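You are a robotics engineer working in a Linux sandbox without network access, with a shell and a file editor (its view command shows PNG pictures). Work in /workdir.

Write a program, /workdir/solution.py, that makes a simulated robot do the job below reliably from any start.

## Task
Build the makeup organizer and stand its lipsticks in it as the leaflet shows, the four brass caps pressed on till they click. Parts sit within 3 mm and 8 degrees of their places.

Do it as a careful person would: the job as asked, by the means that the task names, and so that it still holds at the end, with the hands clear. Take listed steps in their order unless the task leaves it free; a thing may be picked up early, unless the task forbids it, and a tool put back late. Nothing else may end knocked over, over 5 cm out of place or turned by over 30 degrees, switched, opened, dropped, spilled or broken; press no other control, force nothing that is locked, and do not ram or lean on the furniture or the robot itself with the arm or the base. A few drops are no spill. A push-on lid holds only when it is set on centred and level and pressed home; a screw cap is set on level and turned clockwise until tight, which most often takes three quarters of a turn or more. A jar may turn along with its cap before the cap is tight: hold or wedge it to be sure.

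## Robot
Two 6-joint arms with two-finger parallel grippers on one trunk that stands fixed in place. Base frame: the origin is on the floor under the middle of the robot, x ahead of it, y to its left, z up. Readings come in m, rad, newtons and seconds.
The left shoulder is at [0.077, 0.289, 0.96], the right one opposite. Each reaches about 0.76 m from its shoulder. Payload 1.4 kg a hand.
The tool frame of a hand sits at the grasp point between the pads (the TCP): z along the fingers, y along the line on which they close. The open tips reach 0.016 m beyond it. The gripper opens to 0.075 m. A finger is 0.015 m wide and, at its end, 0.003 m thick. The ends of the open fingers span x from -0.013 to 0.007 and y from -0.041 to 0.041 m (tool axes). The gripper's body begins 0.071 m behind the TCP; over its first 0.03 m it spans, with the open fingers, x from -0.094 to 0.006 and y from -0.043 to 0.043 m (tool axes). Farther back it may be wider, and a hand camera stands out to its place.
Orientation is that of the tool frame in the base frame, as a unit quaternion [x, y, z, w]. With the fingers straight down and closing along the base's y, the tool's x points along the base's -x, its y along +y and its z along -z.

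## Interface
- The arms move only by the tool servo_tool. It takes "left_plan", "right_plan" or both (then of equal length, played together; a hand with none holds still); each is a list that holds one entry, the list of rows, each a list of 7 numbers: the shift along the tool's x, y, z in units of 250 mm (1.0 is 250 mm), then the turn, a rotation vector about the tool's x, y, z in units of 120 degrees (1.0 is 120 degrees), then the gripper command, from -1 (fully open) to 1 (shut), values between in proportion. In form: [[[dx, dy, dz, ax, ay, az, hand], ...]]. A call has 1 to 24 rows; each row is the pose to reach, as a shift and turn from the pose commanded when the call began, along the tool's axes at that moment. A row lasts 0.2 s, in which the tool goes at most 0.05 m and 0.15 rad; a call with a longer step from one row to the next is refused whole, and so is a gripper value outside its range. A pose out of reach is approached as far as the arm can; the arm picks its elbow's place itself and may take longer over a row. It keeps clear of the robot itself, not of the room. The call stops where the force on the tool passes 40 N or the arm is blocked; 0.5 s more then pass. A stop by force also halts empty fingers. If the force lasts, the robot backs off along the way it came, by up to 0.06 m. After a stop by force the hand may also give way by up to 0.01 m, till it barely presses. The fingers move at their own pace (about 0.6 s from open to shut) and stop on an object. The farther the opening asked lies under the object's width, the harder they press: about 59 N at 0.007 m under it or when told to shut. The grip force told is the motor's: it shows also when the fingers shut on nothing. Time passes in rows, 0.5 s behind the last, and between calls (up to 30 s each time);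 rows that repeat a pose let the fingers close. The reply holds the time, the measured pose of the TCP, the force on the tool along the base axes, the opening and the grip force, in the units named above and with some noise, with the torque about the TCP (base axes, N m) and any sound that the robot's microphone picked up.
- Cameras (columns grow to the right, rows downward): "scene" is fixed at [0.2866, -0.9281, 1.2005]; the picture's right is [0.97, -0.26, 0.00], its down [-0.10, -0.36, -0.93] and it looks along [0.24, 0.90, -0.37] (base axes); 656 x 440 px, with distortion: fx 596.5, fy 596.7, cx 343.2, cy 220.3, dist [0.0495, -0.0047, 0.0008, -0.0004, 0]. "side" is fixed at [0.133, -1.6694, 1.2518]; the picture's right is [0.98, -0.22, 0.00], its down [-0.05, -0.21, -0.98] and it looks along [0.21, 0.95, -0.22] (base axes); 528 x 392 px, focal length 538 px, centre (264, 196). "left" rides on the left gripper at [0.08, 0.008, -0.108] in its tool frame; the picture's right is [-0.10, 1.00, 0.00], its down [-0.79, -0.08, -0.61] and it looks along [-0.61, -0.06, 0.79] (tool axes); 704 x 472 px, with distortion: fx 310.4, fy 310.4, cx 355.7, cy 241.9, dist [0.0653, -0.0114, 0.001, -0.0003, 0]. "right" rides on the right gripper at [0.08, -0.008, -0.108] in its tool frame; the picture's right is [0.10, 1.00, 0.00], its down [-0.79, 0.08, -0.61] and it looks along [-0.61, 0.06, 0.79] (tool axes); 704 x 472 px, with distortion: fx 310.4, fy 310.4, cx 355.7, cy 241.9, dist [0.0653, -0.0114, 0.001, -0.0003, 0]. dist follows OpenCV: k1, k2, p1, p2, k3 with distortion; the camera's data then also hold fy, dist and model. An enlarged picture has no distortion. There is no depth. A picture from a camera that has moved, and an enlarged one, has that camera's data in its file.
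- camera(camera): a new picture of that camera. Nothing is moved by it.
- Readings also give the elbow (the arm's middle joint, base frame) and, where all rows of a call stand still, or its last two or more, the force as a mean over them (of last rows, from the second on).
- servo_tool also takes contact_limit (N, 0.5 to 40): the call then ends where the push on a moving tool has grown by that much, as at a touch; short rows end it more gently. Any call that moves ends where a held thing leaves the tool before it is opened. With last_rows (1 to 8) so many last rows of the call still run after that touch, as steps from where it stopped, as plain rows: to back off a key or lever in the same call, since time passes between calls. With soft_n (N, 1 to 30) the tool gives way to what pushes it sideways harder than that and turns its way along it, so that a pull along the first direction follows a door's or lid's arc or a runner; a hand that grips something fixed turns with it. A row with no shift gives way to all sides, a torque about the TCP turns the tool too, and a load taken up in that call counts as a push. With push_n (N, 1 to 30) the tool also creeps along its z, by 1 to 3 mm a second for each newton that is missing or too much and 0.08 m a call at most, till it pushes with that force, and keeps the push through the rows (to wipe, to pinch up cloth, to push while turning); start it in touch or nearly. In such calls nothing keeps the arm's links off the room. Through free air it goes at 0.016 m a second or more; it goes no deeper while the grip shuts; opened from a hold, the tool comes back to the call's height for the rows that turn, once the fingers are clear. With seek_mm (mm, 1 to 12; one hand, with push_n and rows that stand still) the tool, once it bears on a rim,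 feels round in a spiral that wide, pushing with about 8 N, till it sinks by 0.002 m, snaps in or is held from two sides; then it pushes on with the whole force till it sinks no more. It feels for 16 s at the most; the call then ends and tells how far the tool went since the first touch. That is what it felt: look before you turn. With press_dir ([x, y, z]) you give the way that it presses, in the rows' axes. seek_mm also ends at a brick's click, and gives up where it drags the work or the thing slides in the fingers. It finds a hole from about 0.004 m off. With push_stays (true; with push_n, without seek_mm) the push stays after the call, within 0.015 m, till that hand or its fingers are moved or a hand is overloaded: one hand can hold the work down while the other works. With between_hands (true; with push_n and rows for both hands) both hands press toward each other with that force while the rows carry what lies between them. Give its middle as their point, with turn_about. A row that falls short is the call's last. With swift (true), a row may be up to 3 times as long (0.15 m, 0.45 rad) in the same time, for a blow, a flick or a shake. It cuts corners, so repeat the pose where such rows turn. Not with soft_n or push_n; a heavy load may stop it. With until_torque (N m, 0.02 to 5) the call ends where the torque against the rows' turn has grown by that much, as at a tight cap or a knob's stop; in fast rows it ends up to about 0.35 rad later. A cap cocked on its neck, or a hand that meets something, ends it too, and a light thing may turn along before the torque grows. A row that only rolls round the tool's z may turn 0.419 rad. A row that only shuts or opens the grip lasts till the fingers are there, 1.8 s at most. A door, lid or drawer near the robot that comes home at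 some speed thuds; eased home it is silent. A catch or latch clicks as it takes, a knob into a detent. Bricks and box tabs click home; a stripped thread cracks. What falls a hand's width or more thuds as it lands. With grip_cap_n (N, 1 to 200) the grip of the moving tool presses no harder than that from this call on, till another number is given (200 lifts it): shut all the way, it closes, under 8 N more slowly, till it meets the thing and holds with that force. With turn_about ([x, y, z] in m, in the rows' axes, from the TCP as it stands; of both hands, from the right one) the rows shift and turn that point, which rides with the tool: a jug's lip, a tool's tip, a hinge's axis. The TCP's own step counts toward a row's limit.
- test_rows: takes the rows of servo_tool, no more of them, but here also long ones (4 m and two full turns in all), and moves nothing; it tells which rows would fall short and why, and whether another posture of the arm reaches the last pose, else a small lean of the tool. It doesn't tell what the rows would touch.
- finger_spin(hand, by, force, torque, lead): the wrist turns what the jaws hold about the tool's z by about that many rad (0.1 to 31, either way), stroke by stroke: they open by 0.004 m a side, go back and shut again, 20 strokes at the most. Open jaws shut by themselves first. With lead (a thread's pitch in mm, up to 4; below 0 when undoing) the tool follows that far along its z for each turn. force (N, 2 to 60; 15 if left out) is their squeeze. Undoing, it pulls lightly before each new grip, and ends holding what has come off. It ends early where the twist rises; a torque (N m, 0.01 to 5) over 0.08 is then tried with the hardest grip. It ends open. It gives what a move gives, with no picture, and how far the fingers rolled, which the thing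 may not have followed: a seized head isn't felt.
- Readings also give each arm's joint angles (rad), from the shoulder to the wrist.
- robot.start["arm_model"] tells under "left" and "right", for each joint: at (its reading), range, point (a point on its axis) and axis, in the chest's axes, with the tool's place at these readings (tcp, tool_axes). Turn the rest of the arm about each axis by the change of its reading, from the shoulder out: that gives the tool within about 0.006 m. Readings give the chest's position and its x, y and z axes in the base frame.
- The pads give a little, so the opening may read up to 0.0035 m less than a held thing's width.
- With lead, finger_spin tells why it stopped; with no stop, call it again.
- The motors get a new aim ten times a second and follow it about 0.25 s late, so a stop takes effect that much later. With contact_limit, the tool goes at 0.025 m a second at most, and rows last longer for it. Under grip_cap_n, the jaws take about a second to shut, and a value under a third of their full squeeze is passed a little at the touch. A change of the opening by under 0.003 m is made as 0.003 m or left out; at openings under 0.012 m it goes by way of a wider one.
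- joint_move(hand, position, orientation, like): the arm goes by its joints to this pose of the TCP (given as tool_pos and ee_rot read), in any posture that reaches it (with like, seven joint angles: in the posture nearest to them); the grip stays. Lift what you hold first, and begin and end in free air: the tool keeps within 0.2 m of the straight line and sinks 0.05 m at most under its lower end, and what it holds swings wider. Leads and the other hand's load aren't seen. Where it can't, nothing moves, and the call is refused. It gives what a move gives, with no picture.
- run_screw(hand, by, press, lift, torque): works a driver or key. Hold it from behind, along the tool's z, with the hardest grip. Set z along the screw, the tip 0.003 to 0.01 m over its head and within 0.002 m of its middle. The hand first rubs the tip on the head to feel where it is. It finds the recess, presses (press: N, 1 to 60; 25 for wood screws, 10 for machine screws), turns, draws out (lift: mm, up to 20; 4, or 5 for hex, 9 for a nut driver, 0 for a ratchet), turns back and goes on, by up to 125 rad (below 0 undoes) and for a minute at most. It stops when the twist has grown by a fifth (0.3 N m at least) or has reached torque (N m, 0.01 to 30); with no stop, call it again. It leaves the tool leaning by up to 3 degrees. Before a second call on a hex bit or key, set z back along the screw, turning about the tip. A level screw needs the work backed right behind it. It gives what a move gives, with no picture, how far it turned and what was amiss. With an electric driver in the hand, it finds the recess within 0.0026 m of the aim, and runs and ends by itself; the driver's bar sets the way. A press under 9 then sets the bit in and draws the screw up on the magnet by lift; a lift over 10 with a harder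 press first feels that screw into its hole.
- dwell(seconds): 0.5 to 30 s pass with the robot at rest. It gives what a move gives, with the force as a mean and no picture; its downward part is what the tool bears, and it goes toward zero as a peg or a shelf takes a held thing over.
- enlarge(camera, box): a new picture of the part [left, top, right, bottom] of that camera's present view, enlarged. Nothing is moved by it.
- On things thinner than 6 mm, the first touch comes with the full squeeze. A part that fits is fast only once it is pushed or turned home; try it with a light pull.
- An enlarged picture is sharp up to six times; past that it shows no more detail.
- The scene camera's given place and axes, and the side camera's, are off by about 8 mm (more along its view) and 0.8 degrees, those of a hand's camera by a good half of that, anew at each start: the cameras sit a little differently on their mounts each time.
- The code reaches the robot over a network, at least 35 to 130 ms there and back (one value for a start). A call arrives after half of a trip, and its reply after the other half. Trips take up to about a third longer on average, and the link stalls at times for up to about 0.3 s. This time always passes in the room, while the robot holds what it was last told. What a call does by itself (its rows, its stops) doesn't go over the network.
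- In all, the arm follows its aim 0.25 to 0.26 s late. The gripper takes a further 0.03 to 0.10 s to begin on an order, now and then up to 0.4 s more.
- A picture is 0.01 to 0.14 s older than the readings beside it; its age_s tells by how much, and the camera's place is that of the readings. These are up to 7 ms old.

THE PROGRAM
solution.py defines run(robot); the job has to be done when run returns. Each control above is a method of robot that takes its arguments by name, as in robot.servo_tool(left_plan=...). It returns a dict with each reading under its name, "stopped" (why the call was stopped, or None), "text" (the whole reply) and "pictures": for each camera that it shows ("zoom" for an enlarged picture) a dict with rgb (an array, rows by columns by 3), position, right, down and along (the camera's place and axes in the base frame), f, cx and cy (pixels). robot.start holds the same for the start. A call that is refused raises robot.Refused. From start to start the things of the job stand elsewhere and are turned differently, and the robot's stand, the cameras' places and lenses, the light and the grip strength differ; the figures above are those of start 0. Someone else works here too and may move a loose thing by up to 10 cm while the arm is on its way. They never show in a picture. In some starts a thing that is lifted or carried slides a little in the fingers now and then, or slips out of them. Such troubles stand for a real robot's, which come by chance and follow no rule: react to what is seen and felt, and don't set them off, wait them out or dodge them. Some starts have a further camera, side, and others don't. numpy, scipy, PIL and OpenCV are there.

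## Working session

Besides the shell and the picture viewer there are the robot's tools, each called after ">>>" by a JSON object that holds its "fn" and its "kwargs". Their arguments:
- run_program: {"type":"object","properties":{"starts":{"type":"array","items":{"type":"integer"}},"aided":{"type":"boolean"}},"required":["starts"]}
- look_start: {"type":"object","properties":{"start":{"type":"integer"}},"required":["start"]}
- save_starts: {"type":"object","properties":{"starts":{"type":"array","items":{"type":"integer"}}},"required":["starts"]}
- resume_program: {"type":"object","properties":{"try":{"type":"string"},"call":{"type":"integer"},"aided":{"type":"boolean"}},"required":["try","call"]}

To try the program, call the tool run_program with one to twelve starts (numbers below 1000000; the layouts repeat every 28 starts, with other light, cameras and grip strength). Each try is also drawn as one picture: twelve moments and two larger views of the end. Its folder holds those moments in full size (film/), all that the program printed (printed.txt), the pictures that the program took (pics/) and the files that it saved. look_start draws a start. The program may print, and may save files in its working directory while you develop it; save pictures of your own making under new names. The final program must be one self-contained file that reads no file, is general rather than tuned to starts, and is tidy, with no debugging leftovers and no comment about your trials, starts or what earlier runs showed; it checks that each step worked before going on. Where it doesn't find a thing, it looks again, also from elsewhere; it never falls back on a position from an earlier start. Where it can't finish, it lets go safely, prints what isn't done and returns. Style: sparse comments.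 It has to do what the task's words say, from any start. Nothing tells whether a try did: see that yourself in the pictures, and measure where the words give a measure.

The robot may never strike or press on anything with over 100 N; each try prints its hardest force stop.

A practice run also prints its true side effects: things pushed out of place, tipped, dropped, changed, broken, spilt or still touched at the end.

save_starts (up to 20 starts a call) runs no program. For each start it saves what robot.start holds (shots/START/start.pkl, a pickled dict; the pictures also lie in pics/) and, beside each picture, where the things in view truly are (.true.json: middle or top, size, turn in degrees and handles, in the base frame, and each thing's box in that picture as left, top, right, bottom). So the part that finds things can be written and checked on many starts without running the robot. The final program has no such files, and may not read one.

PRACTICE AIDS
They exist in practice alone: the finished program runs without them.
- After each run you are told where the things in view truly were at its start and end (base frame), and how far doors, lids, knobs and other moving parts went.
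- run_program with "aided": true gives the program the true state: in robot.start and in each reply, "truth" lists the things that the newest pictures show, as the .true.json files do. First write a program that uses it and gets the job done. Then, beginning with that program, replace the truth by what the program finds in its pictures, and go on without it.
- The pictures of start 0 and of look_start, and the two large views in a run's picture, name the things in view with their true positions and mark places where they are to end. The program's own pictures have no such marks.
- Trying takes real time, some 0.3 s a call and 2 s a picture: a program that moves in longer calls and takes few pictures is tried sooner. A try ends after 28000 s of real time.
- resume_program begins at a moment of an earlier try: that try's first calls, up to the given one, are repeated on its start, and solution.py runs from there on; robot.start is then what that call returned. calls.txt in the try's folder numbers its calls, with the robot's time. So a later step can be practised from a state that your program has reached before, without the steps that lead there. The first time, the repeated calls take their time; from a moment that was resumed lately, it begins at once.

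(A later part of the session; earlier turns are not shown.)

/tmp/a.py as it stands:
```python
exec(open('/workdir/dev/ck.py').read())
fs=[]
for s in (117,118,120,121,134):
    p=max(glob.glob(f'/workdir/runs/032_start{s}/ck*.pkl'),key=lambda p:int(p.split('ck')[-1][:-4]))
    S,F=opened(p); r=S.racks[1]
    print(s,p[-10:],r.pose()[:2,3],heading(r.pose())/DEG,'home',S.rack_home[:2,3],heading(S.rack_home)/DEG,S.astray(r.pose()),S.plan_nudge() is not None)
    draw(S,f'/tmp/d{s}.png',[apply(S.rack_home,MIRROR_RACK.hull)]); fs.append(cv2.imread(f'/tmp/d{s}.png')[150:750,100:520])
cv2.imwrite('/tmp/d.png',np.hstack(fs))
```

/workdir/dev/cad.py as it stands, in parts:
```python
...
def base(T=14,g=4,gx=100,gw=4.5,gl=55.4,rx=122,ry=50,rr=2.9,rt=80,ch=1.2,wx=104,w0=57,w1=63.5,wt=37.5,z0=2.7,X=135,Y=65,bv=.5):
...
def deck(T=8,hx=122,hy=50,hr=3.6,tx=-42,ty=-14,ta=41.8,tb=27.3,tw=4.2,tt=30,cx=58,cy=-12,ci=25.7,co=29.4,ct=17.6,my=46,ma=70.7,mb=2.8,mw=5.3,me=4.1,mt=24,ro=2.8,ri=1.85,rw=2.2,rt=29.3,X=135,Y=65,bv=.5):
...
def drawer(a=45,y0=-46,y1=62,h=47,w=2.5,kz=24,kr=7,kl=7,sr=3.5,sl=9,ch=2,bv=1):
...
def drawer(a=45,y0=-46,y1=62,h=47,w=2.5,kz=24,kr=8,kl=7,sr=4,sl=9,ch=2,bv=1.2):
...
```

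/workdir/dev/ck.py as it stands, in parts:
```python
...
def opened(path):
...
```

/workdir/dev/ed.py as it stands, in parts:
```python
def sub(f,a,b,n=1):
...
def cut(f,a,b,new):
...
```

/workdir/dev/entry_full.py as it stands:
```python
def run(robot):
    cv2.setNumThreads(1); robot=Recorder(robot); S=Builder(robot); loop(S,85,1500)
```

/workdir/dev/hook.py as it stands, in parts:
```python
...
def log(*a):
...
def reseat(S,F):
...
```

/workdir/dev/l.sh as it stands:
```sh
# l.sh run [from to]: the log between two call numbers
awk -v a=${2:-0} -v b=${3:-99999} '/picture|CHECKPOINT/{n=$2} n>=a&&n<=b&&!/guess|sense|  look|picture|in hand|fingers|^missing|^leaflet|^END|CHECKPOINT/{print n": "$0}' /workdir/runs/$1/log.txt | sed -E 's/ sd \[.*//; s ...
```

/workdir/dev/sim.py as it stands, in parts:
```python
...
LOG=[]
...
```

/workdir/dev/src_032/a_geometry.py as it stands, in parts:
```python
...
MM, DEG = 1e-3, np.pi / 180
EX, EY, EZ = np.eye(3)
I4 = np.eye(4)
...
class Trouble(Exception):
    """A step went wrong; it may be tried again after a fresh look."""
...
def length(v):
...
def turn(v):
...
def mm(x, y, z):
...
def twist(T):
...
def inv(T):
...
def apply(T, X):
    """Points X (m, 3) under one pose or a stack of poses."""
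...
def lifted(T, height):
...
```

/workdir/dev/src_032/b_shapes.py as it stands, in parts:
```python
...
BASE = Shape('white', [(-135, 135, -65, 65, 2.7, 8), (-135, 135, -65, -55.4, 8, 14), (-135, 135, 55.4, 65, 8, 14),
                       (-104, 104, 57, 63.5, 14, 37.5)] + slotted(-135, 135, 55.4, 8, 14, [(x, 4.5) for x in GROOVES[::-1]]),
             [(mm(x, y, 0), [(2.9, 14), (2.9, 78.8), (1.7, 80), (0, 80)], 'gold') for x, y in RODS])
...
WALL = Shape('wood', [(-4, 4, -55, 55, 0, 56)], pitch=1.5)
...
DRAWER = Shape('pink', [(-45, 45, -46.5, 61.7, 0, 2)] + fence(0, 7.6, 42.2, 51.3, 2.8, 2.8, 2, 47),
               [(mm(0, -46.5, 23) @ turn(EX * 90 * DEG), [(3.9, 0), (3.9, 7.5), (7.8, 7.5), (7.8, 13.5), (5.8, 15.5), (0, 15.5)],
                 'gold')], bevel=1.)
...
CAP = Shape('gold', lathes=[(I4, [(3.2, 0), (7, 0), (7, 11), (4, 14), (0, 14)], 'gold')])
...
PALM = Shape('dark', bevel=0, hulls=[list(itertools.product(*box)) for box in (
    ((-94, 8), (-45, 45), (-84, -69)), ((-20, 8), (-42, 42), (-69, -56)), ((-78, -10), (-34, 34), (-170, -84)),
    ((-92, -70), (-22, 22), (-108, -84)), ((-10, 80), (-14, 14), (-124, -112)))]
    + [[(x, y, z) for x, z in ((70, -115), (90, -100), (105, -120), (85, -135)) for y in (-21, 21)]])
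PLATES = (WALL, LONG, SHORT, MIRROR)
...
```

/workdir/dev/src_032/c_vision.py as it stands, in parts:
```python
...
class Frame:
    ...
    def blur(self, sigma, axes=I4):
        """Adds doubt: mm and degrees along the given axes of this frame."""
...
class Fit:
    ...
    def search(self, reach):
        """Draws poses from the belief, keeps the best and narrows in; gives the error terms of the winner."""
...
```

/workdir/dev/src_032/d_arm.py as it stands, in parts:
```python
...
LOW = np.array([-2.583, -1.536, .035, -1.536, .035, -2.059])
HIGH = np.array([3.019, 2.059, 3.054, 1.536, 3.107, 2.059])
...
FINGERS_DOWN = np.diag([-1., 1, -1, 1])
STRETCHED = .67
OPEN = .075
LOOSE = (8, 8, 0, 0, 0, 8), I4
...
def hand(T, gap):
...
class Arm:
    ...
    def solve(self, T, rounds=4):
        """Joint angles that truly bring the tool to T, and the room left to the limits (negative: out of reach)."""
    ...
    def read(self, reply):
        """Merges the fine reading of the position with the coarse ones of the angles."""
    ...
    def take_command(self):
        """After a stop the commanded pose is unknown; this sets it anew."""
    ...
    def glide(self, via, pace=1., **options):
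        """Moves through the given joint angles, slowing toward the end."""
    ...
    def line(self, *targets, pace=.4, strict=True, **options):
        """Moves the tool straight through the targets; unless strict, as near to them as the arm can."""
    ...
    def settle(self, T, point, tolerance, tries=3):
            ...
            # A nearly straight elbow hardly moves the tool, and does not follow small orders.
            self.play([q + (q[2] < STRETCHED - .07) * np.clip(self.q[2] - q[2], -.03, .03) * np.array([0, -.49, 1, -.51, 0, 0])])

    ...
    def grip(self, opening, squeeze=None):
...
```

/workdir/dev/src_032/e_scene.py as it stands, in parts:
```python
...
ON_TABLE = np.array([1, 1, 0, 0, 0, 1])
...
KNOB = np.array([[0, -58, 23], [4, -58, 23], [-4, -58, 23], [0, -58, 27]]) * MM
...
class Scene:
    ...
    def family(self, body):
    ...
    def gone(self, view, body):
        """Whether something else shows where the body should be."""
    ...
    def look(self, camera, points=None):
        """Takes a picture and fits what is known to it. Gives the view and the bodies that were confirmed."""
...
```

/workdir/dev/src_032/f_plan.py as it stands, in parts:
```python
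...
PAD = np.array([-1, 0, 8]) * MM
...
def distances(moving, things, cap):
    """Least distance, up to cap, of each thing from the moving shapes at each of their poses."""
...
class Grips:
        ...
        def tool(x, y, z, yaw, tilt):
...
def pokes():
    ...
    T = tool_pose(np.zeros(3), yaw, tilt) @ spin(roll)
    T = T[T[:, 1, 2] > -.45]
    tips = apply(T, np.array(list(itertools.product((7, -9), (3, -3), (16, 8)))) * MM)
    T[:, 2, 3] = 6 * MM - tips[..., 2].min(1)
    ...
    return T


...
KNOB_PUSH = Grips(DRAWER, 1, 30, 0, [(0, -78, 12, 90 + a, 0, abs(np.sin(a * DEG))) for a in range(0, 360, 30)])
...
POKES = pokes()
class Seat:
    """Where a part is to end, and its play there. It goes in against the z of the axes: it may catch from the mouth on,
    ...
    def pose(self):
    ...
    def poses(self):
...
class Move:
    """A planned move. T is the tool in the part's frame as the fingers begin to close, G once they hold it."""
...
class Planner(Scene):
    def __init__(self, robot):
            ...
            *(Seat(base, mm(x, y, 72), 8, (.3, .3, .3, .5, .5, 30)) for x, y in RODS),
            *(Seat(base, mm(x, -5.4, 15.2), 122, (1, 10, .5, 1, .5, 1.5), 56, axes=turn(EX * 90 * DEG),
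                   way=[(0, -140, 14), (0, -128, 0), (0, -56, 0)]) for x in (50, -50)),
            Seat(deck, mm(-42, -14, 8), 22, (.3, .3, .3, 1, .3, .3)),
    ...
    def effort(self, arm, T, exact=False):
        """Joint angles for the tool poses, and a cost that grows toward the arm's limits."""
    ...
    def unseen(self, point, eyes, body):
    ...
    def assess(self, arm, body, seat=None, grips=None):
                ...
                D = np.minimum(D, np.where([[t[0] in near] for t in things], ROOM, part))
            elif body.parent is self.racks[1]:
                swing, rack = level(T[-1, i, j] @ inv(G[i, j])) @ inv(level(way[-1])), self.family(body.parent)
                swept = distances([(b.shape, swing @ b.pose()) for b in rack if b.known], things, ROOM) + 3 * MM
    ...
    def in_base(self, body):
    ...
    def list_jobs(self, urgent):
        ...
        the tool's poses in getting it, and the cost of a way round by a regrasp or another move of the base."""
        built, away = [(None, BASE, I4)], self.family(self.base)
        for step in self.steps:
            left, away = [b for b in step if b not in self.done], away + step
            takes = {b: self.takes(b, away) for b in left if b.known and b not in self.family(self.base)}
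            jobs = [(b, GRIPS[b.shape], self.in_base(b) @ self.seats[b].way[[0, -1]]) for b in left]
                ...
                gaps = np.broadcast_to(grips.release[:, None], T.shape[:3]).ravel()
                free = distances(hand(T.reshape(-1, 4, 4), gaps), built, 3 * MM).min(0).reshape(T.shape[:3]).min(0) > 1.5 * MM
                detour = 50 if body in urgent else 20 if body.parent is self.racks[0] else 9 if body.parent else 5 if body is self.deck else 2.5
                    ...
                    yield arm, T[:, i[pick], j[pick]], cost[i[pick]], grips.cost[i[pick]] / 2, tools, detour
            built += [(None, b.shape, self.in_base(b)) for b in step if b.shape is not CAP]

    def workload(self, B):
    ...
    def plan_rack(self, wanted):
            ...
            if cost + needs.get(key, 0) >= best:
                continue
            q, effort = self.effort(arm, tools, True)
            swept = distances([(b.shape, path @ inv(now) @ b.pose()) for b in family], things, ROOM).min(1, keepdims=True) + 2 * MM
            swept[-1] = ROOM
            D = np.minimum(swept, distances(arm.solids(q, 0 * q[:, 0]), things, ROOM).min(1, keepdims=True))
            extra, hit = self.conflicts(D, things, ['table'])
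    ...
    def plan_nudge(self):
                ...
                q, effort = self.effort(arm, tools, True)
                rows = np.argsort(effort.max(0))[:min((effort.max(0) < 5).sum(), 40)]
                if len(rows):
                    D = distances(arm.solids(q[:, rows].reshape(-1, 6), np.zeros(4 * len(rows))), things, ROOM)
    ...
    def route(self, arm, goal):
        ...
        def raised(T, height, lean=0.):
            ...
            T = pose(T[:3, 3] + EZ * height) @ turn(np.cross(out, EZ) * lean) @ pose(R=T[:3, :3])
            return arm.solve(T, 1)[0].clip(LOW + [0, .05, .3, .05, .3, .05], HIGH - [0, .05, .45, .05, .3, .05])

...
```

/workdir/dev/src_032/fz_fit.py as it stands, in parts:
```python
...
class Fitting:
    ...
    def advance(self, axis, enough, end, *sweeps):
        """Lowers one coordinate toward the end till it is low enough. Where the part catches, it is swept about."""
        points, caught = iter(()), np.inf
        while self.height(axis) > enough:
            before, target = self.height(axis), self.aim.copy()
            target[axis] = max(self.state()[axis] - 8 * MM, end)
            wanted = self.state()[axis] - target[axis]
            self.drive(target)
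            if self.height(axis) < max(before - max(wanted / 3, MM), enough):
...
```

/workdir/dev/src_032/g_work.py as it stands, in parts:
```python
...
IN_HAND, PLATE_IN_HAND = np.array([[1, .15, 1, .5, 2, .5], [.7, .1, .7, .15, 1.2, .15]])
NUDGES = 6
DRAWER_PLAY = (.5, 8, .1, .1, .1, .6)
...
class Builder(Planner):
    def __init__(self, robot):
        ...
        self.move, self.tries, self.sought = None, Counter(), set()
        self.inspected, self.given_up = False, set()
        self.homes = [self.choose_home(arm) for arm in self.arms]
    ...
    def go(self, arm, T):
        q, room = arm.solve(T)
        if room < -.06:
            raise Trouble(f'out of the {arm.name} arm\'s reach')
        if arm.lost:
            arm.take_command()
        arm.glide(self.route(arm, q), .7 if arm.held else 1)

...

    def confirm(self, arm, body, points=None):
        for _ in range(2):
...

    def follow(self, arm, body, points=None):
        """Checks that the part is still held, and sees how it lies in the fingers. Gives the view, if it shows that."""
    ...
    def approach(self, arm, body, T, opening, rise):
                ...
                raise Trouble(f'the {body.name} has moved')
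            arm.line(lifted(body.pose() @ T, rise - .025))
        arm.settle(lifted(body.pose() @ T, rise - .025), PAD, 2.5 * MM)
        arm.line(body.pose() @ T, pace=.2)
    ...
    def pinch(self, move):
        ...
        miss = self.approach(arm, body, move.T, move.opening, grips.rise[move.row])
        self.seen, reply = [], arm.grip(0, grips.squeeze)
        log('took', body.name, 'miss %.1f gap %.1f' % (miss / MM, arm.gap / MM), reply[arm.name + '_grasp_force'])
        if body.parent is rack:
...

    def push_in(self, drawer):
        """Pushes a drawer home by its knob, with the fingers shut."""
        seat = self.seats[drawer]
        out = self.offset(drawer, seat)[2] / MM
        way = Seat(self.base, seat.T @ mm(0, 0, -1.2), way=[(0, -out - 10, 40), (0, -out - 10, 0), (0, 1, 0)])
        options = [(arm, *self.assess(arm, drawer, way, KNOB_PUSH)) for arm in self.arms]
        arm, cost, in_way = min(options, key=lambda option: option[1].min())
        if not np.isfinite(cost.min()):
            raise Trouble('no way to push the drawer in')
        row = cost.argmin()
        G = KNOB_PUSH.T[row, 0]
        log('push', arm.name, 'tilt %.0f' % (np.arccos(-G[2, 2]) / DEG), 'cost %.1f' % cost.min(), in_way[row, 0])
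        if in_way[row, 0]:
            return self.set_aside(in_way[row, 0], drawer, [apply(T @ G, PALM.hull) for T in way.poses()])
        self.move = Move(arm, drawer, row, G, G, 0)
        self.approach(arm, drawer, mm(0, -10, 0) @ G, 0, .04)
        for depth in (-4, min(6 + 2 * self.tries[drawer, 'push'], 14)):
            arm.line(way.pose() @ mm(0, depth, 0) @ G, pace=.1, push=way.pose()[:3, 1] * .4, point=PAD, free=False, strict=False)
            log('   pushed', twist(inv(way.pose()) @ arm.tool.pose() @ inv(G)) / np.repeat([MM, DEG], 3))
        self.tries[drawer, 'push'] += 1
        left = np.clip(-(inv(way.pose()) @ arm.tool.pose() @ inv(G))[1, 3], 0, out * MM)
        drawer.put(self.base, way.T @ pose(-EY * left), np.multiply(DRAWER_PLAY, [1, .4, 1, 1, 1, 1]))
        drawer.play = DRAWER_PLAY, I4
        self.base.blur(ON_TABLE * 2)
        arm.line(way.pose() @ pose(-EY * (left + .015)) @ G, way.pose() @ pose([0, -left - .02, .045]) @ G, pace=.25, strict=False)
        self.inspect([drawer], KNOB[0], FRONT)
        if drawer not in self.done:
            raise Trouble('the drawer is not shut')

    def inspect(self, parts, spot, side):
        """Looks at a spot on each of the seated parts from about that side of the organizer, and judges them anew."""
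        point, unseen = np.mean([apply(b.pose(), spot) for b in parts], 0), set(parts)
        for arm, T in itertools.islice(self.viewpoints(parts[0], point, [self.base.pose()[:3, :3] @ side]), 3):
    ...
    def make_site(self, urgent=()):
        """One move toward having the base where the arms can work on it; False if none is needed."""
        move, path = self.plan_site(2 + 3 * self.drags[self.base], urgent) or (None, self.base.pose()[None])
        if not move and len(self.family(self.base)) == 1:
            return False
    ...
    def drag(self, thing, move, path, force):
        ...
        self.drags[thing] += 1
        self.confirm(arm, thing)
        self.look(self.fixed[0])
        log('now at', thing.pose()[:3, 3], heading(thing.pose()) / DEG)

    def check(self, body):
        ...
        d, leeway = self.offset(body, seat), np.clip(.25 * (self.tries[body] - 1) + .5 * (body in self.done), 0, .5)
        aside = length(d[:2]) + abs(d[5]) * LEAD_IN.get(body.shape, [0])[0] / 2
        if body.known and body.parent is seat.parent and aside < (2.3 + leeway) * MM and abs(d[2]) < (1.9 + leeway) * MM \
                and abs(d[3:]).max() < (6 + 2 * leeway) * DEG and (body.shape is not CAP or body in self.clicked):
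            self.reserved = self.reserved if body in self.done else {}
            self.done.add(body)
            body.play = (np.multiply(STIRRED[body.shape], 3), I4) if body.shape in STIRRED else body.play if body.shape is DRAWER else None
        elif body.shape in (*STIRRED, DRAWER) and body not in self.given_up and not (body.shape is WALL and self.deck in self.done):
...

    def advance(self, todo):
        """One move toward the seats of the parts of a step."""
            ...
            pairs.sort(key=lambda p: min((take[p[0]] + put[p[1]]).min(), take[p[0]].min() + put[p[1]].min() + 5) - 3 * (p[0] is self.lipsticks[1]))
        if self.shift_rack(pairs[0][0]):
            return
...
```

View /tmp/d.png

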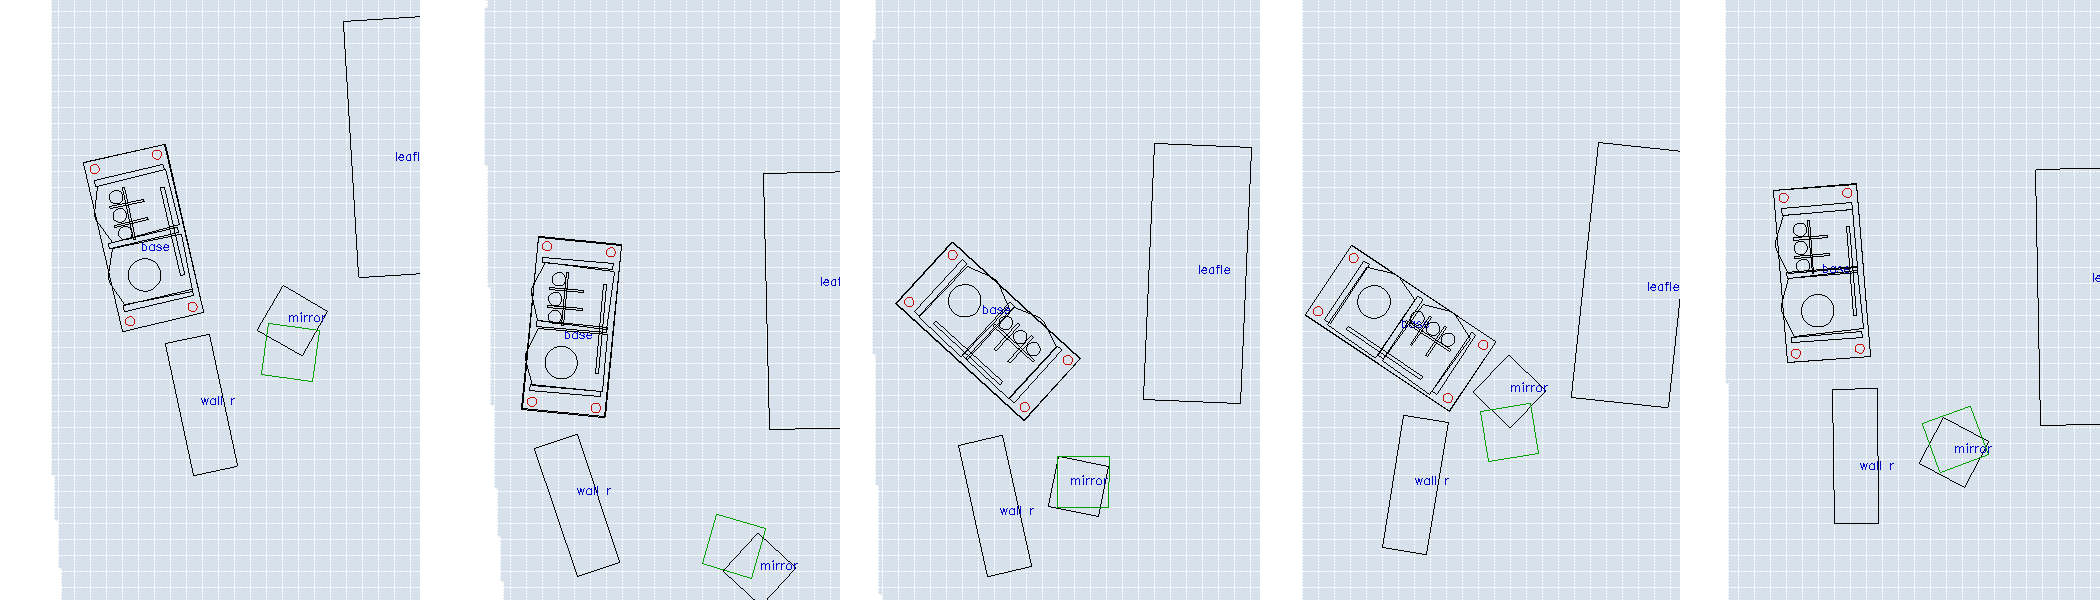

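```bash
cd /workdir; cat > /tmp/p.py <<'EOF'
import sys; sys.path.insert(0,'dev')
from ed import *
# drawers
sub('f_','''Seat(base, mm(x, -5.4, 15.2), 122, (1, 10, .5, 1, .5, 1.5), 56, axes=turn(EX * 90 * DEG),
                   way=[(0, -140, 14), (0, -128, 0), (0, -56, 0)])''','''Seat(base, mm(x, -2.9, 15.2), 124.5, (1, 10, .5, 1, .5, 1.5), 58.5, axes=turn(EX * 90 * DEG),
                   way=[(0, -142.5, 14), (0, -130.5, 0), (0, -58.5, 0)])''')
cut('g_','    def push_in(self, drawer):','    def inspect(self, parts','''    def push_in(self, drawer):
        """Pushes a drawer home by its knob, with the fingers shut; False if no arm can."""
        seat = self.seats[drawer]
        out = self.offset(drawer, seat)[2] / MM
        way = Seat(self.base, seat.T @ mm(0, 0, -1.2), way=[(0, -out - 13, 40), (0, -out - 13, 0), (0, 0, 0)])
        options = [(arm, *self.assess(arm, drawer, way, KNOB_PUSH)) for arm in self.arms]
        arm, cost, in_way = min(options, key=lambda option: option[1].min())
        if not np.isfinite(cost.min()):
            return False
        row = cost.argmin()
        G = KNOB_PUSH.T[row, 0]
        log('push', arm.name, 'tilt %.0f' % (np.arccos(-G[2, 2]) / DEG), 'cost %.1f' % cost.min(), in_way[row, 0])
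        if in_way[row, 0]:
            self.set_aside(in_way[row, 0], drawer, [apply(T @ G, PALM.hull) for T in way.poses()])
            return True
        self.move = Move(arm, drawer, row, G, G, 0)
        self.approach(arm, self.base, way.T @ way.way[2] @ G, 0, .04)
        for depth, force in ((-5, .5), (3, min(2 + .7 * self.tries[drawer, 'push'], 3.5))):
            arm.line(way.pose() @ mm(0, depth, 0) @ G, pace=.1, push=way.pose()[:3, 1] * force, point=PAD, free=False, strict=False)
            log('   pushed', twist(inv(way.pose()) @ arm.tool.pose() @ inv(G)) / np.repeat([MM, DEG], 3))
        self.tries[drawer, 'push'] += 1
        left = np.clip(-(inv(way.pose()) @ arm.tool.pose() @ inv(G))[1, 3], 0, out * MM)
        drawer.put(self.base, way.T @ pose(-EY * left), np.multiply(DRAWER_PLAY, [1, .4, 1, 1, 1, 1]))
        drawer.play = DRAWER_PLAY, I4
        self.base.blur(ON_TABLE * 2)
        arm.line(way.pose() @ pose(-EY * (left + .015)) @ G, way.pose() @ pose([0, -left - .02, .045]) @ G, pace=.25, strict=False)
        self.inspect([drawer], KNOB[0], FRONT)
        if drawer not in self.done:
            raise Trouble('the drawer is not shut')
        return True

''')
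sub('g_','''        aside = length(d[:2]) + abs(d[5]) * LEAD_IN.get(body.shape, [0])[0] / 2
        if body.known and body.parent is seat.parent and aside < (2.3 + leeway) * MM and abs(d[2]) < (1.9 + leeway) * MM \\
                and abs(d[3:]).max() < (6 + 2 * leeway) * DEG and (body.shape is not CAP or body in self.clicked):
''','''        aside = length(d[:2]) + abs(d[5]) * LEAD_IN.get(body.shape, [0])[0] / 2
        fits = aside < (2.3 + leeway) * MM and abs(d[2]) < (1.9 + leeway) * MM and abs(d[3:]).max() < (6 + 2 * leeway) * DEG
        if body.shape is DRAWER:
            fits = d[2] < min(.8 + .4 * self.tries[body, 'push'] + leeway, 2.4) * MM
        if body.known and body.parent is seat.parent and fits and (body.shape is not CAP or body in self.clicked):
''')
cut('g_','    def advance(self, todo):','        if self.shift_rack(pairs[0][0]):','''    def pairings(self, todo):
        """Parts and the like parts whose seats they could take, in the order in which to try them."""
        if len(todo) == 1:
            return [(todo[0], todo[0])]
        take = {b: np.array([self.assess(arm, b)[0].min(1) for arm in self.arms]) for b in todo}
        put = {b: np.array([self.assess(arm, b, self.seats[b])[0].min(1) for arm in self.arms]) for b in todo}
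        loose = [b for b in todo if b not in self.family(self.base)]
        cost = {(a, b): min((take[a] + put[b]).min(), 30 if a.shape in PLATES else take[a].min() + put[b].min() + 5)
                for a in todo for b in todo if a is b or a.shape is b.shape and a in loose and b in loose}
        if todo[0].shape is WALL and loose:
            # Each wall narrows the way to the next seats, so the hardest goes first.
            seats = min(itertools.permutations(loose), key=lambda seats: sum(cost[pair] for pair in zip(loose, seats)))
            cost.update({pair: -cost[pair] for pair in zip(loose, seats) if cost[pair] < 12})
        return sorted(cost, key=lambda pair: cost[pair] - 3 * (pair[0] is self.lipsticks[1]))

    def advance(self, todo):
        """One move toward the seats of the parts of a step."""
        if not self.sited and self.deck.parent is None and self.make_site():
            return
        for body in todo:
            if body.shape is DRAWER and body.parent is self.base:
                if not self.push_in(body) and not self.make_site([body]):
                    raise Trouble('no way to push the drawer in')
                return
        pairs = self.pairings(todo)
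''')
sub('g_','''        move, path = self.plan_site(2 + 3 * self.drags[self.base], urgent) or (None, self.base.pose()[None])
''','''        bother = 2 + 3 * self.drags[self.base] - 6 * self.tries[frozenset(urgent)] * bool(urgent)
        move, path = self.plan_site(bother, urgent) or (None, self.base.pose()[None])
        self.tries[frozenset(urgent)] += not move
''')
sub('f_','''        built, away = [(None, BASE, I4)], self.family(self.base)
        for step in self.steps:
            left, away = [b for b in step if b not in self.done], away + step
''','''        built, away = [], self.family(self.base)
        for step in self.steps:
            left, away = [b for b in step if b not in self.done], away + step
            built += [b for b in step if b not in left]
''')
sub('f_','''                free = distances(hand(T.reshape(-1, 4, 4), gaps), built, 3 * MM)''','''                parts = [(None, BASE, I4)] + [(b, b.shape, self.in_base(b)) for b in built if b is not body and b.shape is not CAP]
                free = distances(hand(T.reshape(-1, 4, 4), gaps), parts, 3 * MM)''')
sub('f_','''            built += [(None, b.shape, self.in_base(b)) for b in step if b.shape is not CAP]
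''','''            built += left
''')
# hidden things
sub('f_','''            elif body.parent is self.racks[1]:
                swing''','''            elif body.shape.radius < .065:
                top = apply(body.pose(), body.shape.centre * [1, 1, 1.5])
                cost[i, j] += 1.5 * self.unseen(top, (T[1, i, j] @ arm.mount)[:, :3, 3], body)
            if not seat and body.parent is self.racks[1]:
                swing''')
cut('g_','    def confirm(self','    def follow(self','''    def confirm(self, arm, body):
        """Makes sure that the body is in its place. One that is hidden passes if its rack shows, or after a search."""
        for _ in range(2):
            view, seen = self.look(arm.camera)
            if body in seen:
                return
        if not body.known or self.gone(view, body) or body.parent not in seen and body is not self.doubted:
            self.doubted = body
            raise Trouble(f'the {body.name} is not where it was')
        log('   blind', body.name)

''')
sub('g_','''self.inspected, self.given_up = False, set()''','''self.inspected, self.given_up, self.doubted = False, set(), None''')
sub('g_','''        self.seen, reply = [], arm.grip(0, grips.squeeze)
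''','''        self.seen, self.doubted, reply = [], None, arm.grip(0, grips.squeeze)
''')
sub('g_','''        self.confirm(arm, thing)
        self.look(self.fixed[0])
''','''        if not set(self.look(arm.camera)[1]) & {thing, self.deck if self.deck.parent is thing else None}:
            self.look_for(thing)
        self.look(self.fixed[0])
''')
# reach
sub('g_','''        if room < -.06:
            raise Trouble(f'out of the {arm.name} arm\\'s reach')
        if arm.lost:
            arm.take_command()
        arm.glide(self.route(arm, q), .7 if arm.held else 1)''','''        if room < -.09:
            raise Trouble(f'out of the {arm.name} arm\\'s reach')
        if arm.lost:
            arm.take_command()
        arm.glide(self.route(arm, q.clip(LOW + .02, HIGH - .02)), .7 if arm.held else 1)''')
sub('g_','''            arm.line(lifted(body.pose() @ T, rise - .025))
''','''            arm.line(lifted(body.pose() @ T, rise - .025), strict=False)
''')
sub('f_','''            return arm.solve(T, 1)[0].clip(LOW + [0, .05, .3, .05, .3, .05], HIGH - [0, .05, .45, .05, .3, .05])''',
'''            q = arm.solve(T, 1)[0]
            q += max(STRETCHED + .05 - q[2], 0) * ELBOW
            return q.clip(LOW + [0, .05, .3, .05, .3, .05], HIGH - [0, .05, .45, .05, .3, .05])''')
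sub('d_','np.array([0, -.49, 1, -.51, 0, 0])])','ELBOW])')
sub('d_','STRETCHED = .67\n','STRETCHED, ELBOW = .67, np.array([0, -.49, 1, -.51, 0, 0])\n')
# lead
sub('fz','''        points, caught = iter(()), np.inf
''','''        points, caught, lead = iter(()), np.inf, 8 * MM
''')
sub('fz','''            target[axis] = max(self.state()[axis] - 8 * MM, end)
            wanted = self.state()[axis] - target[axis]
''','''            target[axis] = max(self.state()[axis] - lead, end)
            wanted = min(self.state()[axis] - target[axis], 8 * MM)
''')
sub('fz','''                continue
            if self.height(axis) < caught''','''                continue
            if not sweeps and lead < 15 * MM and target[axis] > end:
                lead += 5 * MM
                continue
            if self.height(axis) < caught''')
# nudges
sub('f_','''    T = T[T[:, 1, 2] > -.45]
    tips = apply(T, np.array(list(itertools.product((7, -9), (3, -3), (16, 8)))) * MM)''','''    T = T[(T[:, 1, 2] > -.45) | (abs(roll) < 1)]
    tips = apply(T, np.array(list(itertools.product((7, -9), (3, -3), (16, 12, 8, 4, 0)))) * MM)''')
sub('f_','''                rows = np.argsort(effort.max(0))[:min((effort.max(0) < 5).sum(), 40)]
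''','''                effort = effort.max(0) + 3 * (-POKES[:, 1, 2]).clip(0)
                rows = np.argsort(effort)[:min((effort < 8).sum(), 40)]
''')
sub('g_','NUDGES = 6','NUDGES = 20')
EOF
python /tmp/p.py && sh dev/build.sh dev/entry_full.py && grep -n "def pokes" -A12 dev/src/f_plan.py; sed -i 's/draw(S,f.*//; s/^cv2.imwrite.*//' /tmp/a.py; python /tmp/a.py; cat dev/dry.py | head -80
```

```text
built 0.8442096710205078
65:def pokes():
66-    """Tool poses in which the shut fingers touch a low block along y at the origin."""
67-    yaw, tilt, roll = np.reshape(np.meshgrid(np.arange(0, 360, 15), (15, 30, 42, 49, 53, 57), np.arange(-90, 91, 45) * DEG), (3, -1))
68-    T = tool_pose(np.zeros(3), yaw, tilt) @ spin(roll)
69-    T = T[(T[:, 1, 2] > -.45) | (abs(roll) < 1)]
70-    tips = apply(T, np.array(list(itertools.product((7, -9), (3, -3), (16, 12, 8, 4, 0)))) * MM)
71-    T[:, 2, 3] = 6 * MM - tips[..., 2].min(1)
72-    T[:, :2, 3] = -tips[np.arange(len(T)), np.where(tips[..., 2] + T[:, 2:3, 3] < 15 * MM, tips[..., 1], -1).argmax(1), :2]
73-    return T
74-
75-
76-GRIPS = {
77-    BASE: Grips(BASE, 1, 200, 0, [p for x in (0, -40, 40, -75, 75) for p in both_ways(x, 60.25, 19, 0, 6.5, abs(x) / 60)]),
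117 ck1246.pkl [ 0.7  -0.03] -30.194248055057166 home [ 0.69 -0.08] -7.889236294618697 1.0419170226229666 True
118 ck1064.pkl [ 0.77 -0.41] -42.97376378420871 home [ 0.73 -0.38] -16.36372787371325 1.1493333957598209 True
120 ck1101.pkl [ 0.63 -0.31] 78.89654089428674 home [ 0.62 -0.29] -0.6372374484689156 2.6511190914485088 True
121 /ck969.pkl [ 0.63 -0.13] -43.9405223424439 home [ 0.63 -0.21] 9.139035313787087 1.8362757435986876 False
134 /ck888.pkl [ 0.67 -0.23] -28.3774187565864 home [ 0.67 -0.23] 20.493933731100743 1.62939913852596 True
# dry run of work() on the survey checkpoints: dry.py s... [-v] [-sSEED]
exec(open('/workdir/dev/ck.py').read())
import io,contextlib
ns['checkpoint']=lambda S:None
seed=int(([a[2:] for a in sys.argv if a[:2]=='-s']+[0])[0])
for s in [int(a) for a in sys.argv[1:] if a[0]!='-']:
    S=surveyed(s); S.drags=Counter(); S.jobs=[]; S.workloads[:]=np.nan; S.reserved={}; del LOG[:]; t=time.time()
    RANDOM.bit_generator.state=np.random.default_rng(seed*100+s).bit_generator.state
    for a,b in itertools.combinations(S.caps,2):
        if np.linalg.norm(a.pose()[:3,3]-b.pose()[:3,3])<.011: b.known=False
    if s==12: S.lipsticks[1].put(None,pose([.773,.031,TABLE]),1)
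    if seed:
        for a in S.arms:
            for l,ax in zip(a.links[:6],a.axes): l.shift(turn(ax*RANDOM.normal()*.7*DEG))
        for b in S.bodies:
            if b.parent is None: b.shift(mm(*RANDOM.normal(size=2)*1.5,0))
    S.rack_home=S.racks[1].pose()
    for a in S.arms: a.lost=False; play(a,[a.solve(station(a,*HOMES[0]))[0]])
    unknown=[b for b in S.seats if not b.known]; S.given_up|=set(unknown); S.done|=set(unknown); S.sought=set(unknown)
    if '-d' in sys.argv: draw(S,f'/tmp/d{s}a.png')
    with contextlib.redirect_stdout(io.StringIO()): S.work()
    if '-d' in sys.argv: draw(S,f'/tmp/d{s}b.png',sum(S.reserved.values(),[]))
    L=[l for l in LOG if l.startswith(("plan","site","push ","rack","TROUBLE","nudged"))]
    open(f'/tmp/dry{s}.txt','w').write('\n'.join(L))
    if '-v' in sys.argv: print('\n'.join(l[:150] for l in L))
    B=S.base.pose(); left=[b.name for b in S.seats if b not in S.done]
    worst=max([(float(l.split('cost ')[1].split()[0])+float(l.split('cost ')[1].split()[1]),l[5:14]) for l in L if l.startswith('plan') and l.endswith('seat []')] or [(0,'')])
    print(s,'FAIL '+left[0] if left else 'ok','parks %d drags %d base %.2f %.2f %d rack %.2f/%d worst %.1f %s %.0fs'%(sum('park' in l and l.endswith('[]') for l in L),sum(l.startswith('dragged') for l in LOG),*B[:2,3],heading(B)/DEG,S.astray(S.racks[1].pose()),S.tries[S.racks[1]],*worst,time.time()-t),dict(Counter(l[8:120] for l in L if l.startswith('TROUBLE'))) or '','unknown %d'%len(unknown) if unknown else '',flush=True)
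    S.robot=None; _Pk(open(f'/tmp/fail{s}.pkl','wb')).dump(S)
```

```bash
cd /workdir; cat > /tmp/a.py <<'EOF'
exec(open('/workdir/dev/ck.py').read())
ns['checkpoint']=lambda S:None
for ck in (85,148):
    S,F=opened(f'/workdir/runs/032_start113/ck{ck}.pkl'); reseat(S,F); del LOG[:]
    n=[0]
    def cp(S):
        if S.deck in S.done: raise KeyboardInterrupt
    ns['checkpoint']=cp
    try: S.work()
    except KeyboardInterrupt: pass
    print(ck,'\n'.join(l[:150] for l in LOG if l.startswith(("plan","site","push ","rack","TROUBLE","nudged"))))
EOF
OMP_NUM_THREADS=1 python /tmp/a.py 2>&1 | tail -40
```

```text
Traceback (most recent call last):
  File "/tmp/a.py", line 4, in <module>
    S,F=opened(f'/workdir/runs/032_start113/ck{ck}.pkl'); reseat(S,F); del LOG[:]
                                                          ^^^^^^
NameError: name 'reseat' is not defined
```

```bash
cd /workdir; sh dev/l.sh 032_start114 515 560 | cut -c1-200 | head -90; cat dev/err.py
```

```text
523: placed drawer [-5.3 -3.0 -0.0 -0.2 -0.1 0.4]
523: plan drawer left row 39 tilt 20 skew 0 0 cost 0.4 0.3 0.7 seat []
527: took drawer miss 1.4 gap 2.4 58.2
527: EVENT 533 965.6 stopped in row 8 (left hand): the held thing left the tool; the commanded pose is now the measured one | None
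527: TROUBLE the left arm was stopped: stopped in row 8 (left hand): the held thing left the tool; the commanded pose is now the measured one 
536: plan drawer left row 40 tilt 28 skew 0 0 cost 0.3 0.3 0.7 seat []
540: took drawer miss 1.0 gap 2.4 57.6
548: TROUBLE out of the left arm's reach 
553: refit drawer
555: watch [ 1.3 -0.1 127.3 0.6 0.3 0.4]
556: cross scene True
556: scene [ 3.0 0.5 128.1 0.3 0.9 0.4]
556: drive [ 0. 0. 119.1 0. 0. 0. ] [ -0.3 -0.6 122.4 -0.3 0.2 0.1]
556: drive [ 0. 0. 114.4 0. 0. 0. ] [ -1.3 -1.8 121.4 -1.1 0.5 0. ]
556: drive [ -0.4 -0.6 116.4 0. 0. 0. ] [ -0.9 -2.1 121.2 -1.1 0.5 0.0]
556: drive [ 0.2 1.0 116.4 0. 0. 0. ] [ -0.9 -2.1 121.2 -1.1 0.5 0.0]
556: drive [ 1.1 2.9 116.4 0. 0. 0. ] [ 0.6 -1.1 121.5 -1.1 0.5 0.1]
556: drive [ -0.0 5. 116.4 0. 0. 0. ] [ 0.7 0.4 121.5 -1.1 0.5 0.5 ]
556: drive [ -0.7 0.2 116.5 0. 0. 0. ] [ 0.2 -0.3 121.3 -1.1 0.5 0.3]
556: drive [ -2.5 0.4 116.5 0. 0. 0. ] [ 0.3 -3.4 121.2 -1.3 0.0 0.5]
556: drive [ -3.8 2.0 116.5 0. 0. 0. ] [ -0.3 -2.8 121.1 -1.2 0.2 0.5]
556: drive [ -5.2 4. 116.5 0. 0. 0. ] [ -3.7 0.1 120.9 -1.0 0.3 0.5]
556: drive [ -2.2 0.1 115.9 0. 0. 0. ] [ -2.2 -2.8 121.1 -0.9 0.4 0.3]
556: drive [ -0.6 1.0 115.9 0. 0. 0. ] [ -1.3 -2.0 121.2 -0.9 0.4 0.3]
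556: drive [ 1.1 2.0 115.9 0. 0. 0. ] [ 0.4 -1.5 121.5 -0.9 0.4 0.3]
556: drive [ 3.1 3.4 115.9 0. 0. 0. ] [ 1.3 0.1 121.5 -0.8 0.5 0.1]
556: drive [ 5.7 3.0 115.9 0. 0. 0. ] [ 4.3 -0.0 121.5 -0.7 0.5 0.2]
556: drive [ 2.8 -0.0 116.5 0. 0. 0. ] [ 3.9 -0.4 121.4 -0.7 0.5 0.2]
556: drive [ 1.0 0.2 116.5 0. 0. 0. ] [ 2.4 -2.9 121.3 -0.8 0.5 0.3]
556: drive [ -0.3 1.8 116.5 0. 0. 0. ] [ 2.2 -3.1 121.4 -0.9 0.5 0.7]
556: drive [ -1.6 3.7 116.5 0. 0. 0. ] [ 0.8 -0.4 121.2 -0.9 0.5 0.8]
556: drive [ -4.0 5.0 116.5 0. 0. 0. ] [ -3.4 2.3 120.6 -0.9 0.3 0.2]
556: drive [ -2.5 1.1 115.6 0. 0. 0. ] [ -3.3 0.4 116.0 -0.4 0.1 -0.1]
556: drive [ -3.3 0.4 108.0 0. 0. 0. ] [ -3.4 0.1 111.2 -0.4 0.3 0.2]
556: drive [ -3.3 0.4 103.2 0. 0. 0. ] [ -4.8 -0.1 110.5 -0.5 0.8 0.2]
556: drive [ -3.4 0.4 105.5 0. 0. 0. ] [ -4.6 -0.3 110.7 -0.5 0.8 0.2]
556: drive [ -1.9 1.4 105.5 0. 0. 0. ] [ -4.6 -0.5 111. -0.6 0.7 -0.0]
556: drive [ -0.2 2.7 105.5 0. 0. 0. ] [ -3.6 0.1 111.1 -0.6 0.7 -0.0]
556: drive [ 1.1 4.6 105.5 0. 0. 0. ] [ 0.8 1.5 108.4 -0.3 0.3 0.3]
556: drive [ 0.8 1.5 100.4 0. 0. 0. ] [ 0.7 2.3 100.4 -0.1 -0.0 -0.0]
556: drive [ 0.8 1.5 92.4 0. 0. 0. ] [ 0.5 1.5 94.1 -0.2 -0.0 -0.1]
556: drive [ 0.8 1.5 86.1 0. 0. 0. ] [ 0.7 1.6 86.8 -0.0 -0.1 -0.2]
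556: drive [ 0.8 1.5 78.8 0. 0. 0. ] [ 0.4 1.7 79.0 0. -0.3 -0.3]
556: drive [ 0.8 1.5 71.0 0. 0. 0. ] [ 0.5 1.4 71.6 -0.0 -0.2 -0.3]
556: drive [ 0.8 1.5 63.6 0. 0. 0. ] [ 0.7 1.1 64.8 0.0 -0.2 -0.2]
556: passed 2 [ 0.7 1.1 64.8 0.0 -0.2 -0.2]
556: drive [ 0.8 1.5 56.8 0. 0. 0. ] [ 0.5 2.0 56.9 -0.0 -0.3 -0.3]
556: drive [ 0.8 1.5 53. 0. 0. 0. ] [ 0.5 2.0 53.9 0.0 -0.3 -0.2]
556: passed 2 [ 0.5 2.0 53.9 0.0 -0.3 -0.2]
# err.py batch: estimate minus truth of each part's centre just before its first insertion attempt (base axes, mm)
import sys,glob,re,numpy as np
sys.path.insert(0,'/workdir/dev'); from moves import truths; from final import rel
np.set_printoptions(precision=1,suppress=True,linewidth=200)
H={'wall':28,'long divider':17,'short divider':17,'mirror':55,'cup':37.5,'cap':7,'lipstick':38}; KEY={'wall':'wall panel','cap':'rod cap'}
out={}
for run in sorted(glob.glob(f'/workdir/runs/{sys.argv[1]}_start*'),key=lambda r:int(r.split('start')[1])):
    T={i:r.get('truth',[]) for i,n,k,r in truths(run.split('/')[-1])}; n=0; cur=None
    def where(n,name,near):
        b=[t for t in T.get(n,[]) if 'base' in t['name']]; c=[rel(t,b[0]) for t in T.get(n,[]) if KEY.get(name,name) in t['name']] if b else []
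        return min(c,key=lambda v:np.linalg.norm(v[:len(near)]-near)) if c else None
    vec=lambda l:np.array(l.split('[')[1].split(']')[0].split(),float)
    for l in open(run+'/log.txt'):
        m=re.search(r'picture (\d+)',l)
        if m: n=int(m[1])
        m=re.match(r'plan (.*) (left|right) row \d+ tilt (\d+)',l)
        if m: cur=dict(name=m[1],tilt=int(m[3]),hand=[],drives=0) if ' seat ' in l and m[1] not in('deck','drawer') else None
        if not cur: continue
        if 'in hand' in l: cur['hand'].append(vec(l))
        if 'drive' in l: cur['drives']+=1
        if '  watch [' in l and not cur['drives']: cur['watch']=vec(l)
        if '  scene [' in l and not cur['drives']: cur['est'],cur['n']=vec(l),n
        if l.startswith('placed') and 'est' in cur:
            name=cur['name']; kind='lipstick' if 'lip' in name else name
            b=[t for t in T[cur['n']] if 'base' in t['name']]
            c=[t for t in T[cur['n']] if KEY.get(name,name) in t['name']]
            if not b or not c: continue
            t=rel(max(c,key=lambda t:t['centre'][2]),b[0]); f=where(n,name,t[:2])
            if f is None: continue
            e=cur['est']; p=vec(l); ce=lambda e:e[:3]+np.cross(np.radians(e[3:]),[0,0,H[kind]])
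            err=ce(e)-ce(p)-(t[:3]-f[:3])
            out.setdefault(kind,[]).append('%s:t%d %s%s h%s d%d'%(run.split('start')[1],cur['tilt'],err,'*' if (e==cur['watch']).all() else '',(cur['hand'][1]-cur['hand'][0])[[0,2,4]],cur['drives']))
for k,v in out.items():
    if len(sys.argv)<3 or k.split()[0] in sys.argv[2:]: print(k); print('\n'.join('  '+' | '.join(re.sub(' +',' ',x) for x in v[i:i+3]) for i in range(0,len(v),3)))
```

```bash
cd /workdir; cat >> dev/ck.py <<'EOF'
exec('def reseat'+open('/workdir/dev/hook.py').read().split('def reseat')[1].split('def which')[0])
EOF
OMP_NUM_THREADS=1 python /tmp/a.py 2>&1 | tail -40; python dev/err.py 032 lipstick cup
```

```text
85 site: stay 32.2 best 32.2 ideal 32.2
plan wall right row 27 tilt 47 skew 0 0 cost 0.8 1.0 1.9 seat []
site: stay 32.2 best 32.2 ideal 32.2
plan wall left row 9 tilt 47 skew 0 0 cost 0.8 0.6 1.5 seat []
plan wall right row 6 tilt 28 skew 0 0 cost 0.3 0.3 0.6 seat []
plan deck left row 51 tilt 0 skew 0 0 cost 1.1 0.8 1.8 seat []
Trouble: no way to move the wall
148 rack for wall now inf best 40.0 tried 9 of 902/994
site: stay 34.9 best 34.9 ideal 34.9
TROUBLE no way to move the wall 
rack for wall now inf best 40.0 tried 9 of 902/994
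site: stay 34.8 best 29.7 ideal 29.3 left base [0.46 0.18] -50 ['drawer']
plan drawer left row 117 tilt 15 skew 0 0 cost 0.6 1.4 8.3 park [0.48 0.68] 60 []
site: stay 34.8 best 34.5 ideal 34.1 left base [0.46 0.18] -50 []
site: stay 27.7 best 27.7 ideal 27.7
plan wall right row 60 tilt 42 skew 0 0 cost 0.9 1.1 2.0 seat []
plan deck left row 4 tilt 28 skew 0 0 cost 0.3 0.2 0.6 seat []
cup
  112:t42 [0.6 0.9 0.2]* h[ 0.2 -0.8 -1.1] d2 | 114:t28 [ 0.2 -1. 0. ] h[-0. -0.3 -0.2] d3 | 116:t70 [-0.3 0.3 -0.6]* h[ 1.1 -0.6 -1.1] d3
  117:t47 [ 0.1 -0.1 0.5]* h[-0.1 -0.5 0.7] d3 | 118:t57 [-0.3 0.3 0.3]* h[1.5 0.8 0.2] d3 | 119:t20 [-0.7 0.3 0.1]* h[-0.3 0.5 -0.3] d2
  120:t20 [ 0.1 -0.4 -0.2]* h[ 0.1 -0.9 -0.4] d3 | 121:t70 [-0.4 -0.5 0.1] h[-0.1 -1. 0.5] d2 | 124:t57 [-0.7 0.4 -0.3]* h[1.6 0.1 0.5] d4
  134:t28 [-0.2 0.5 -0.4]* h[-0.7 -0.3 -0. ] d3
lipstick
  112:t28 [-0.1 0.4 -0.7] h[-0.3 -0.6 0.5] d4 | 112:t28 [ 0.6 0.6 -0.2] h[0.1 0.1 0.3] d5 | 112:t28 [-0.5 0.2 -0.4] h[-0.1 0.2 0.7] d5
  114:t35 [ 0. 0. -0.2]* h[-1.2 -1. 0.1] d5 | 114:t28 [ 0.2 0.1 -1.1] h[-0.2 0.8 0.8] d4 | 114:t28 [ 0. -0.3 -1.2] h[-0.8 0.7 2.6] d6
  114:t42 [-0.2 -0.2 0.4]* h[ 0.2 -1. -1.1] d6 | 116:t28 [-0.6 0.6 -0.7] h[-0.5 -0.5 0.7] d5 | 116:t20 [ 0.2 -0.5 -0.3] h[-0.4 -0.6 0.1] d5
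  116:t28 [-0.3 -0.3 -0.5] h[ 0.6 -1. -0.1] d6 | 117:t35 [-1. 0.2 -0.6] h[-0.3 0.4 0.2] d5 | 117:t20 [ 0.3 0.4 -0.8] h[-1. 0.2 0.1] d5
  117:t28 [ 0.5 0.5 -1. ] h[-0.9 0.7 1.2] d5 | 117:t35 [ 0.3 -0.6 -0.1] h[-0.9 0.2 0.3] d6 | 118:t28 [-0.5 0.3 -0.9] h[-0.1 -0.9 0.6] d4
  118:t28 [-0.7 0.7 -1.1] h[-0.4 -0.5 0.7] d4 | 118:t61 [-0.1 0. -0.3]* h[ 2. -0.3 -0.7] d4 | 118:t35 [ 0.8 0.6 -0.8] h[ 0.5 -1.5 0.9] d5
  119:t28 [-0.6 0.2 -1.1] h[ 0.1 -0.3 0.3] d5 | 119:t28 [-1.7 0.2 -1.2]* h[-0.2 -1. 0.2] d6 | 119:t28 [-0.6 0.2 -1.3] h[-0.3 -0.6 0.5] d5
  120:t47 [-1.5 -0.2 -1. ] h[ 0.3 -0.5 -0.1] d4 | 120:t42 [-0.6 -0.1 -0.4] h[-0.4 -0.3 -0.2] d5 | 120:t42 [-0.1 -0.1 -0.9] h[-0.2 -0.8 -0.2] d6
  121:t47 [-0.9 0.5 -0.9] h[-0.1 0.4 0.1] d6 | 121:t47 [-0.8 0.5 -0.9] h[0.5 0. 0.4] d5 | 121:t42 [-0.5 0. -0.4] h[ 0.2 -0.4 -0.4] d6
  121:t47 [-0.6 -0.1 -1. ] h[ 0.9 -1.1 -0.2] d6 | 121:t42 [ 0. 0.7 -1.2] h[-0.9 0.1 0.8] d6 | 124:t20 [-0.3 0. -0.8] h[-1.4 0.2 0.5] d4
  124:t20 [-0.1 -0.4 -0.5] h[-0.8 0.2 0.3] d5 | 124:t61 [ 516.4 -319.3 -72.7] h[ 0.2 -2.6 -0.8] d19 | 124:t65 [-0.6 0.7 -0.2] h[-0.5 -1.2 -1.2] d8
  134:t28 [-0. 0.8 -1.1] h[-1.4 -0.4 0. ] d4 | 134:t20 [ 0.4 0.7 -0.7] h[-1.4 0.3 0.4] d4 | 134:t35 [ 0.6 -0. -1.1] h[-0.4 -0.6 -0.1] d5
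```

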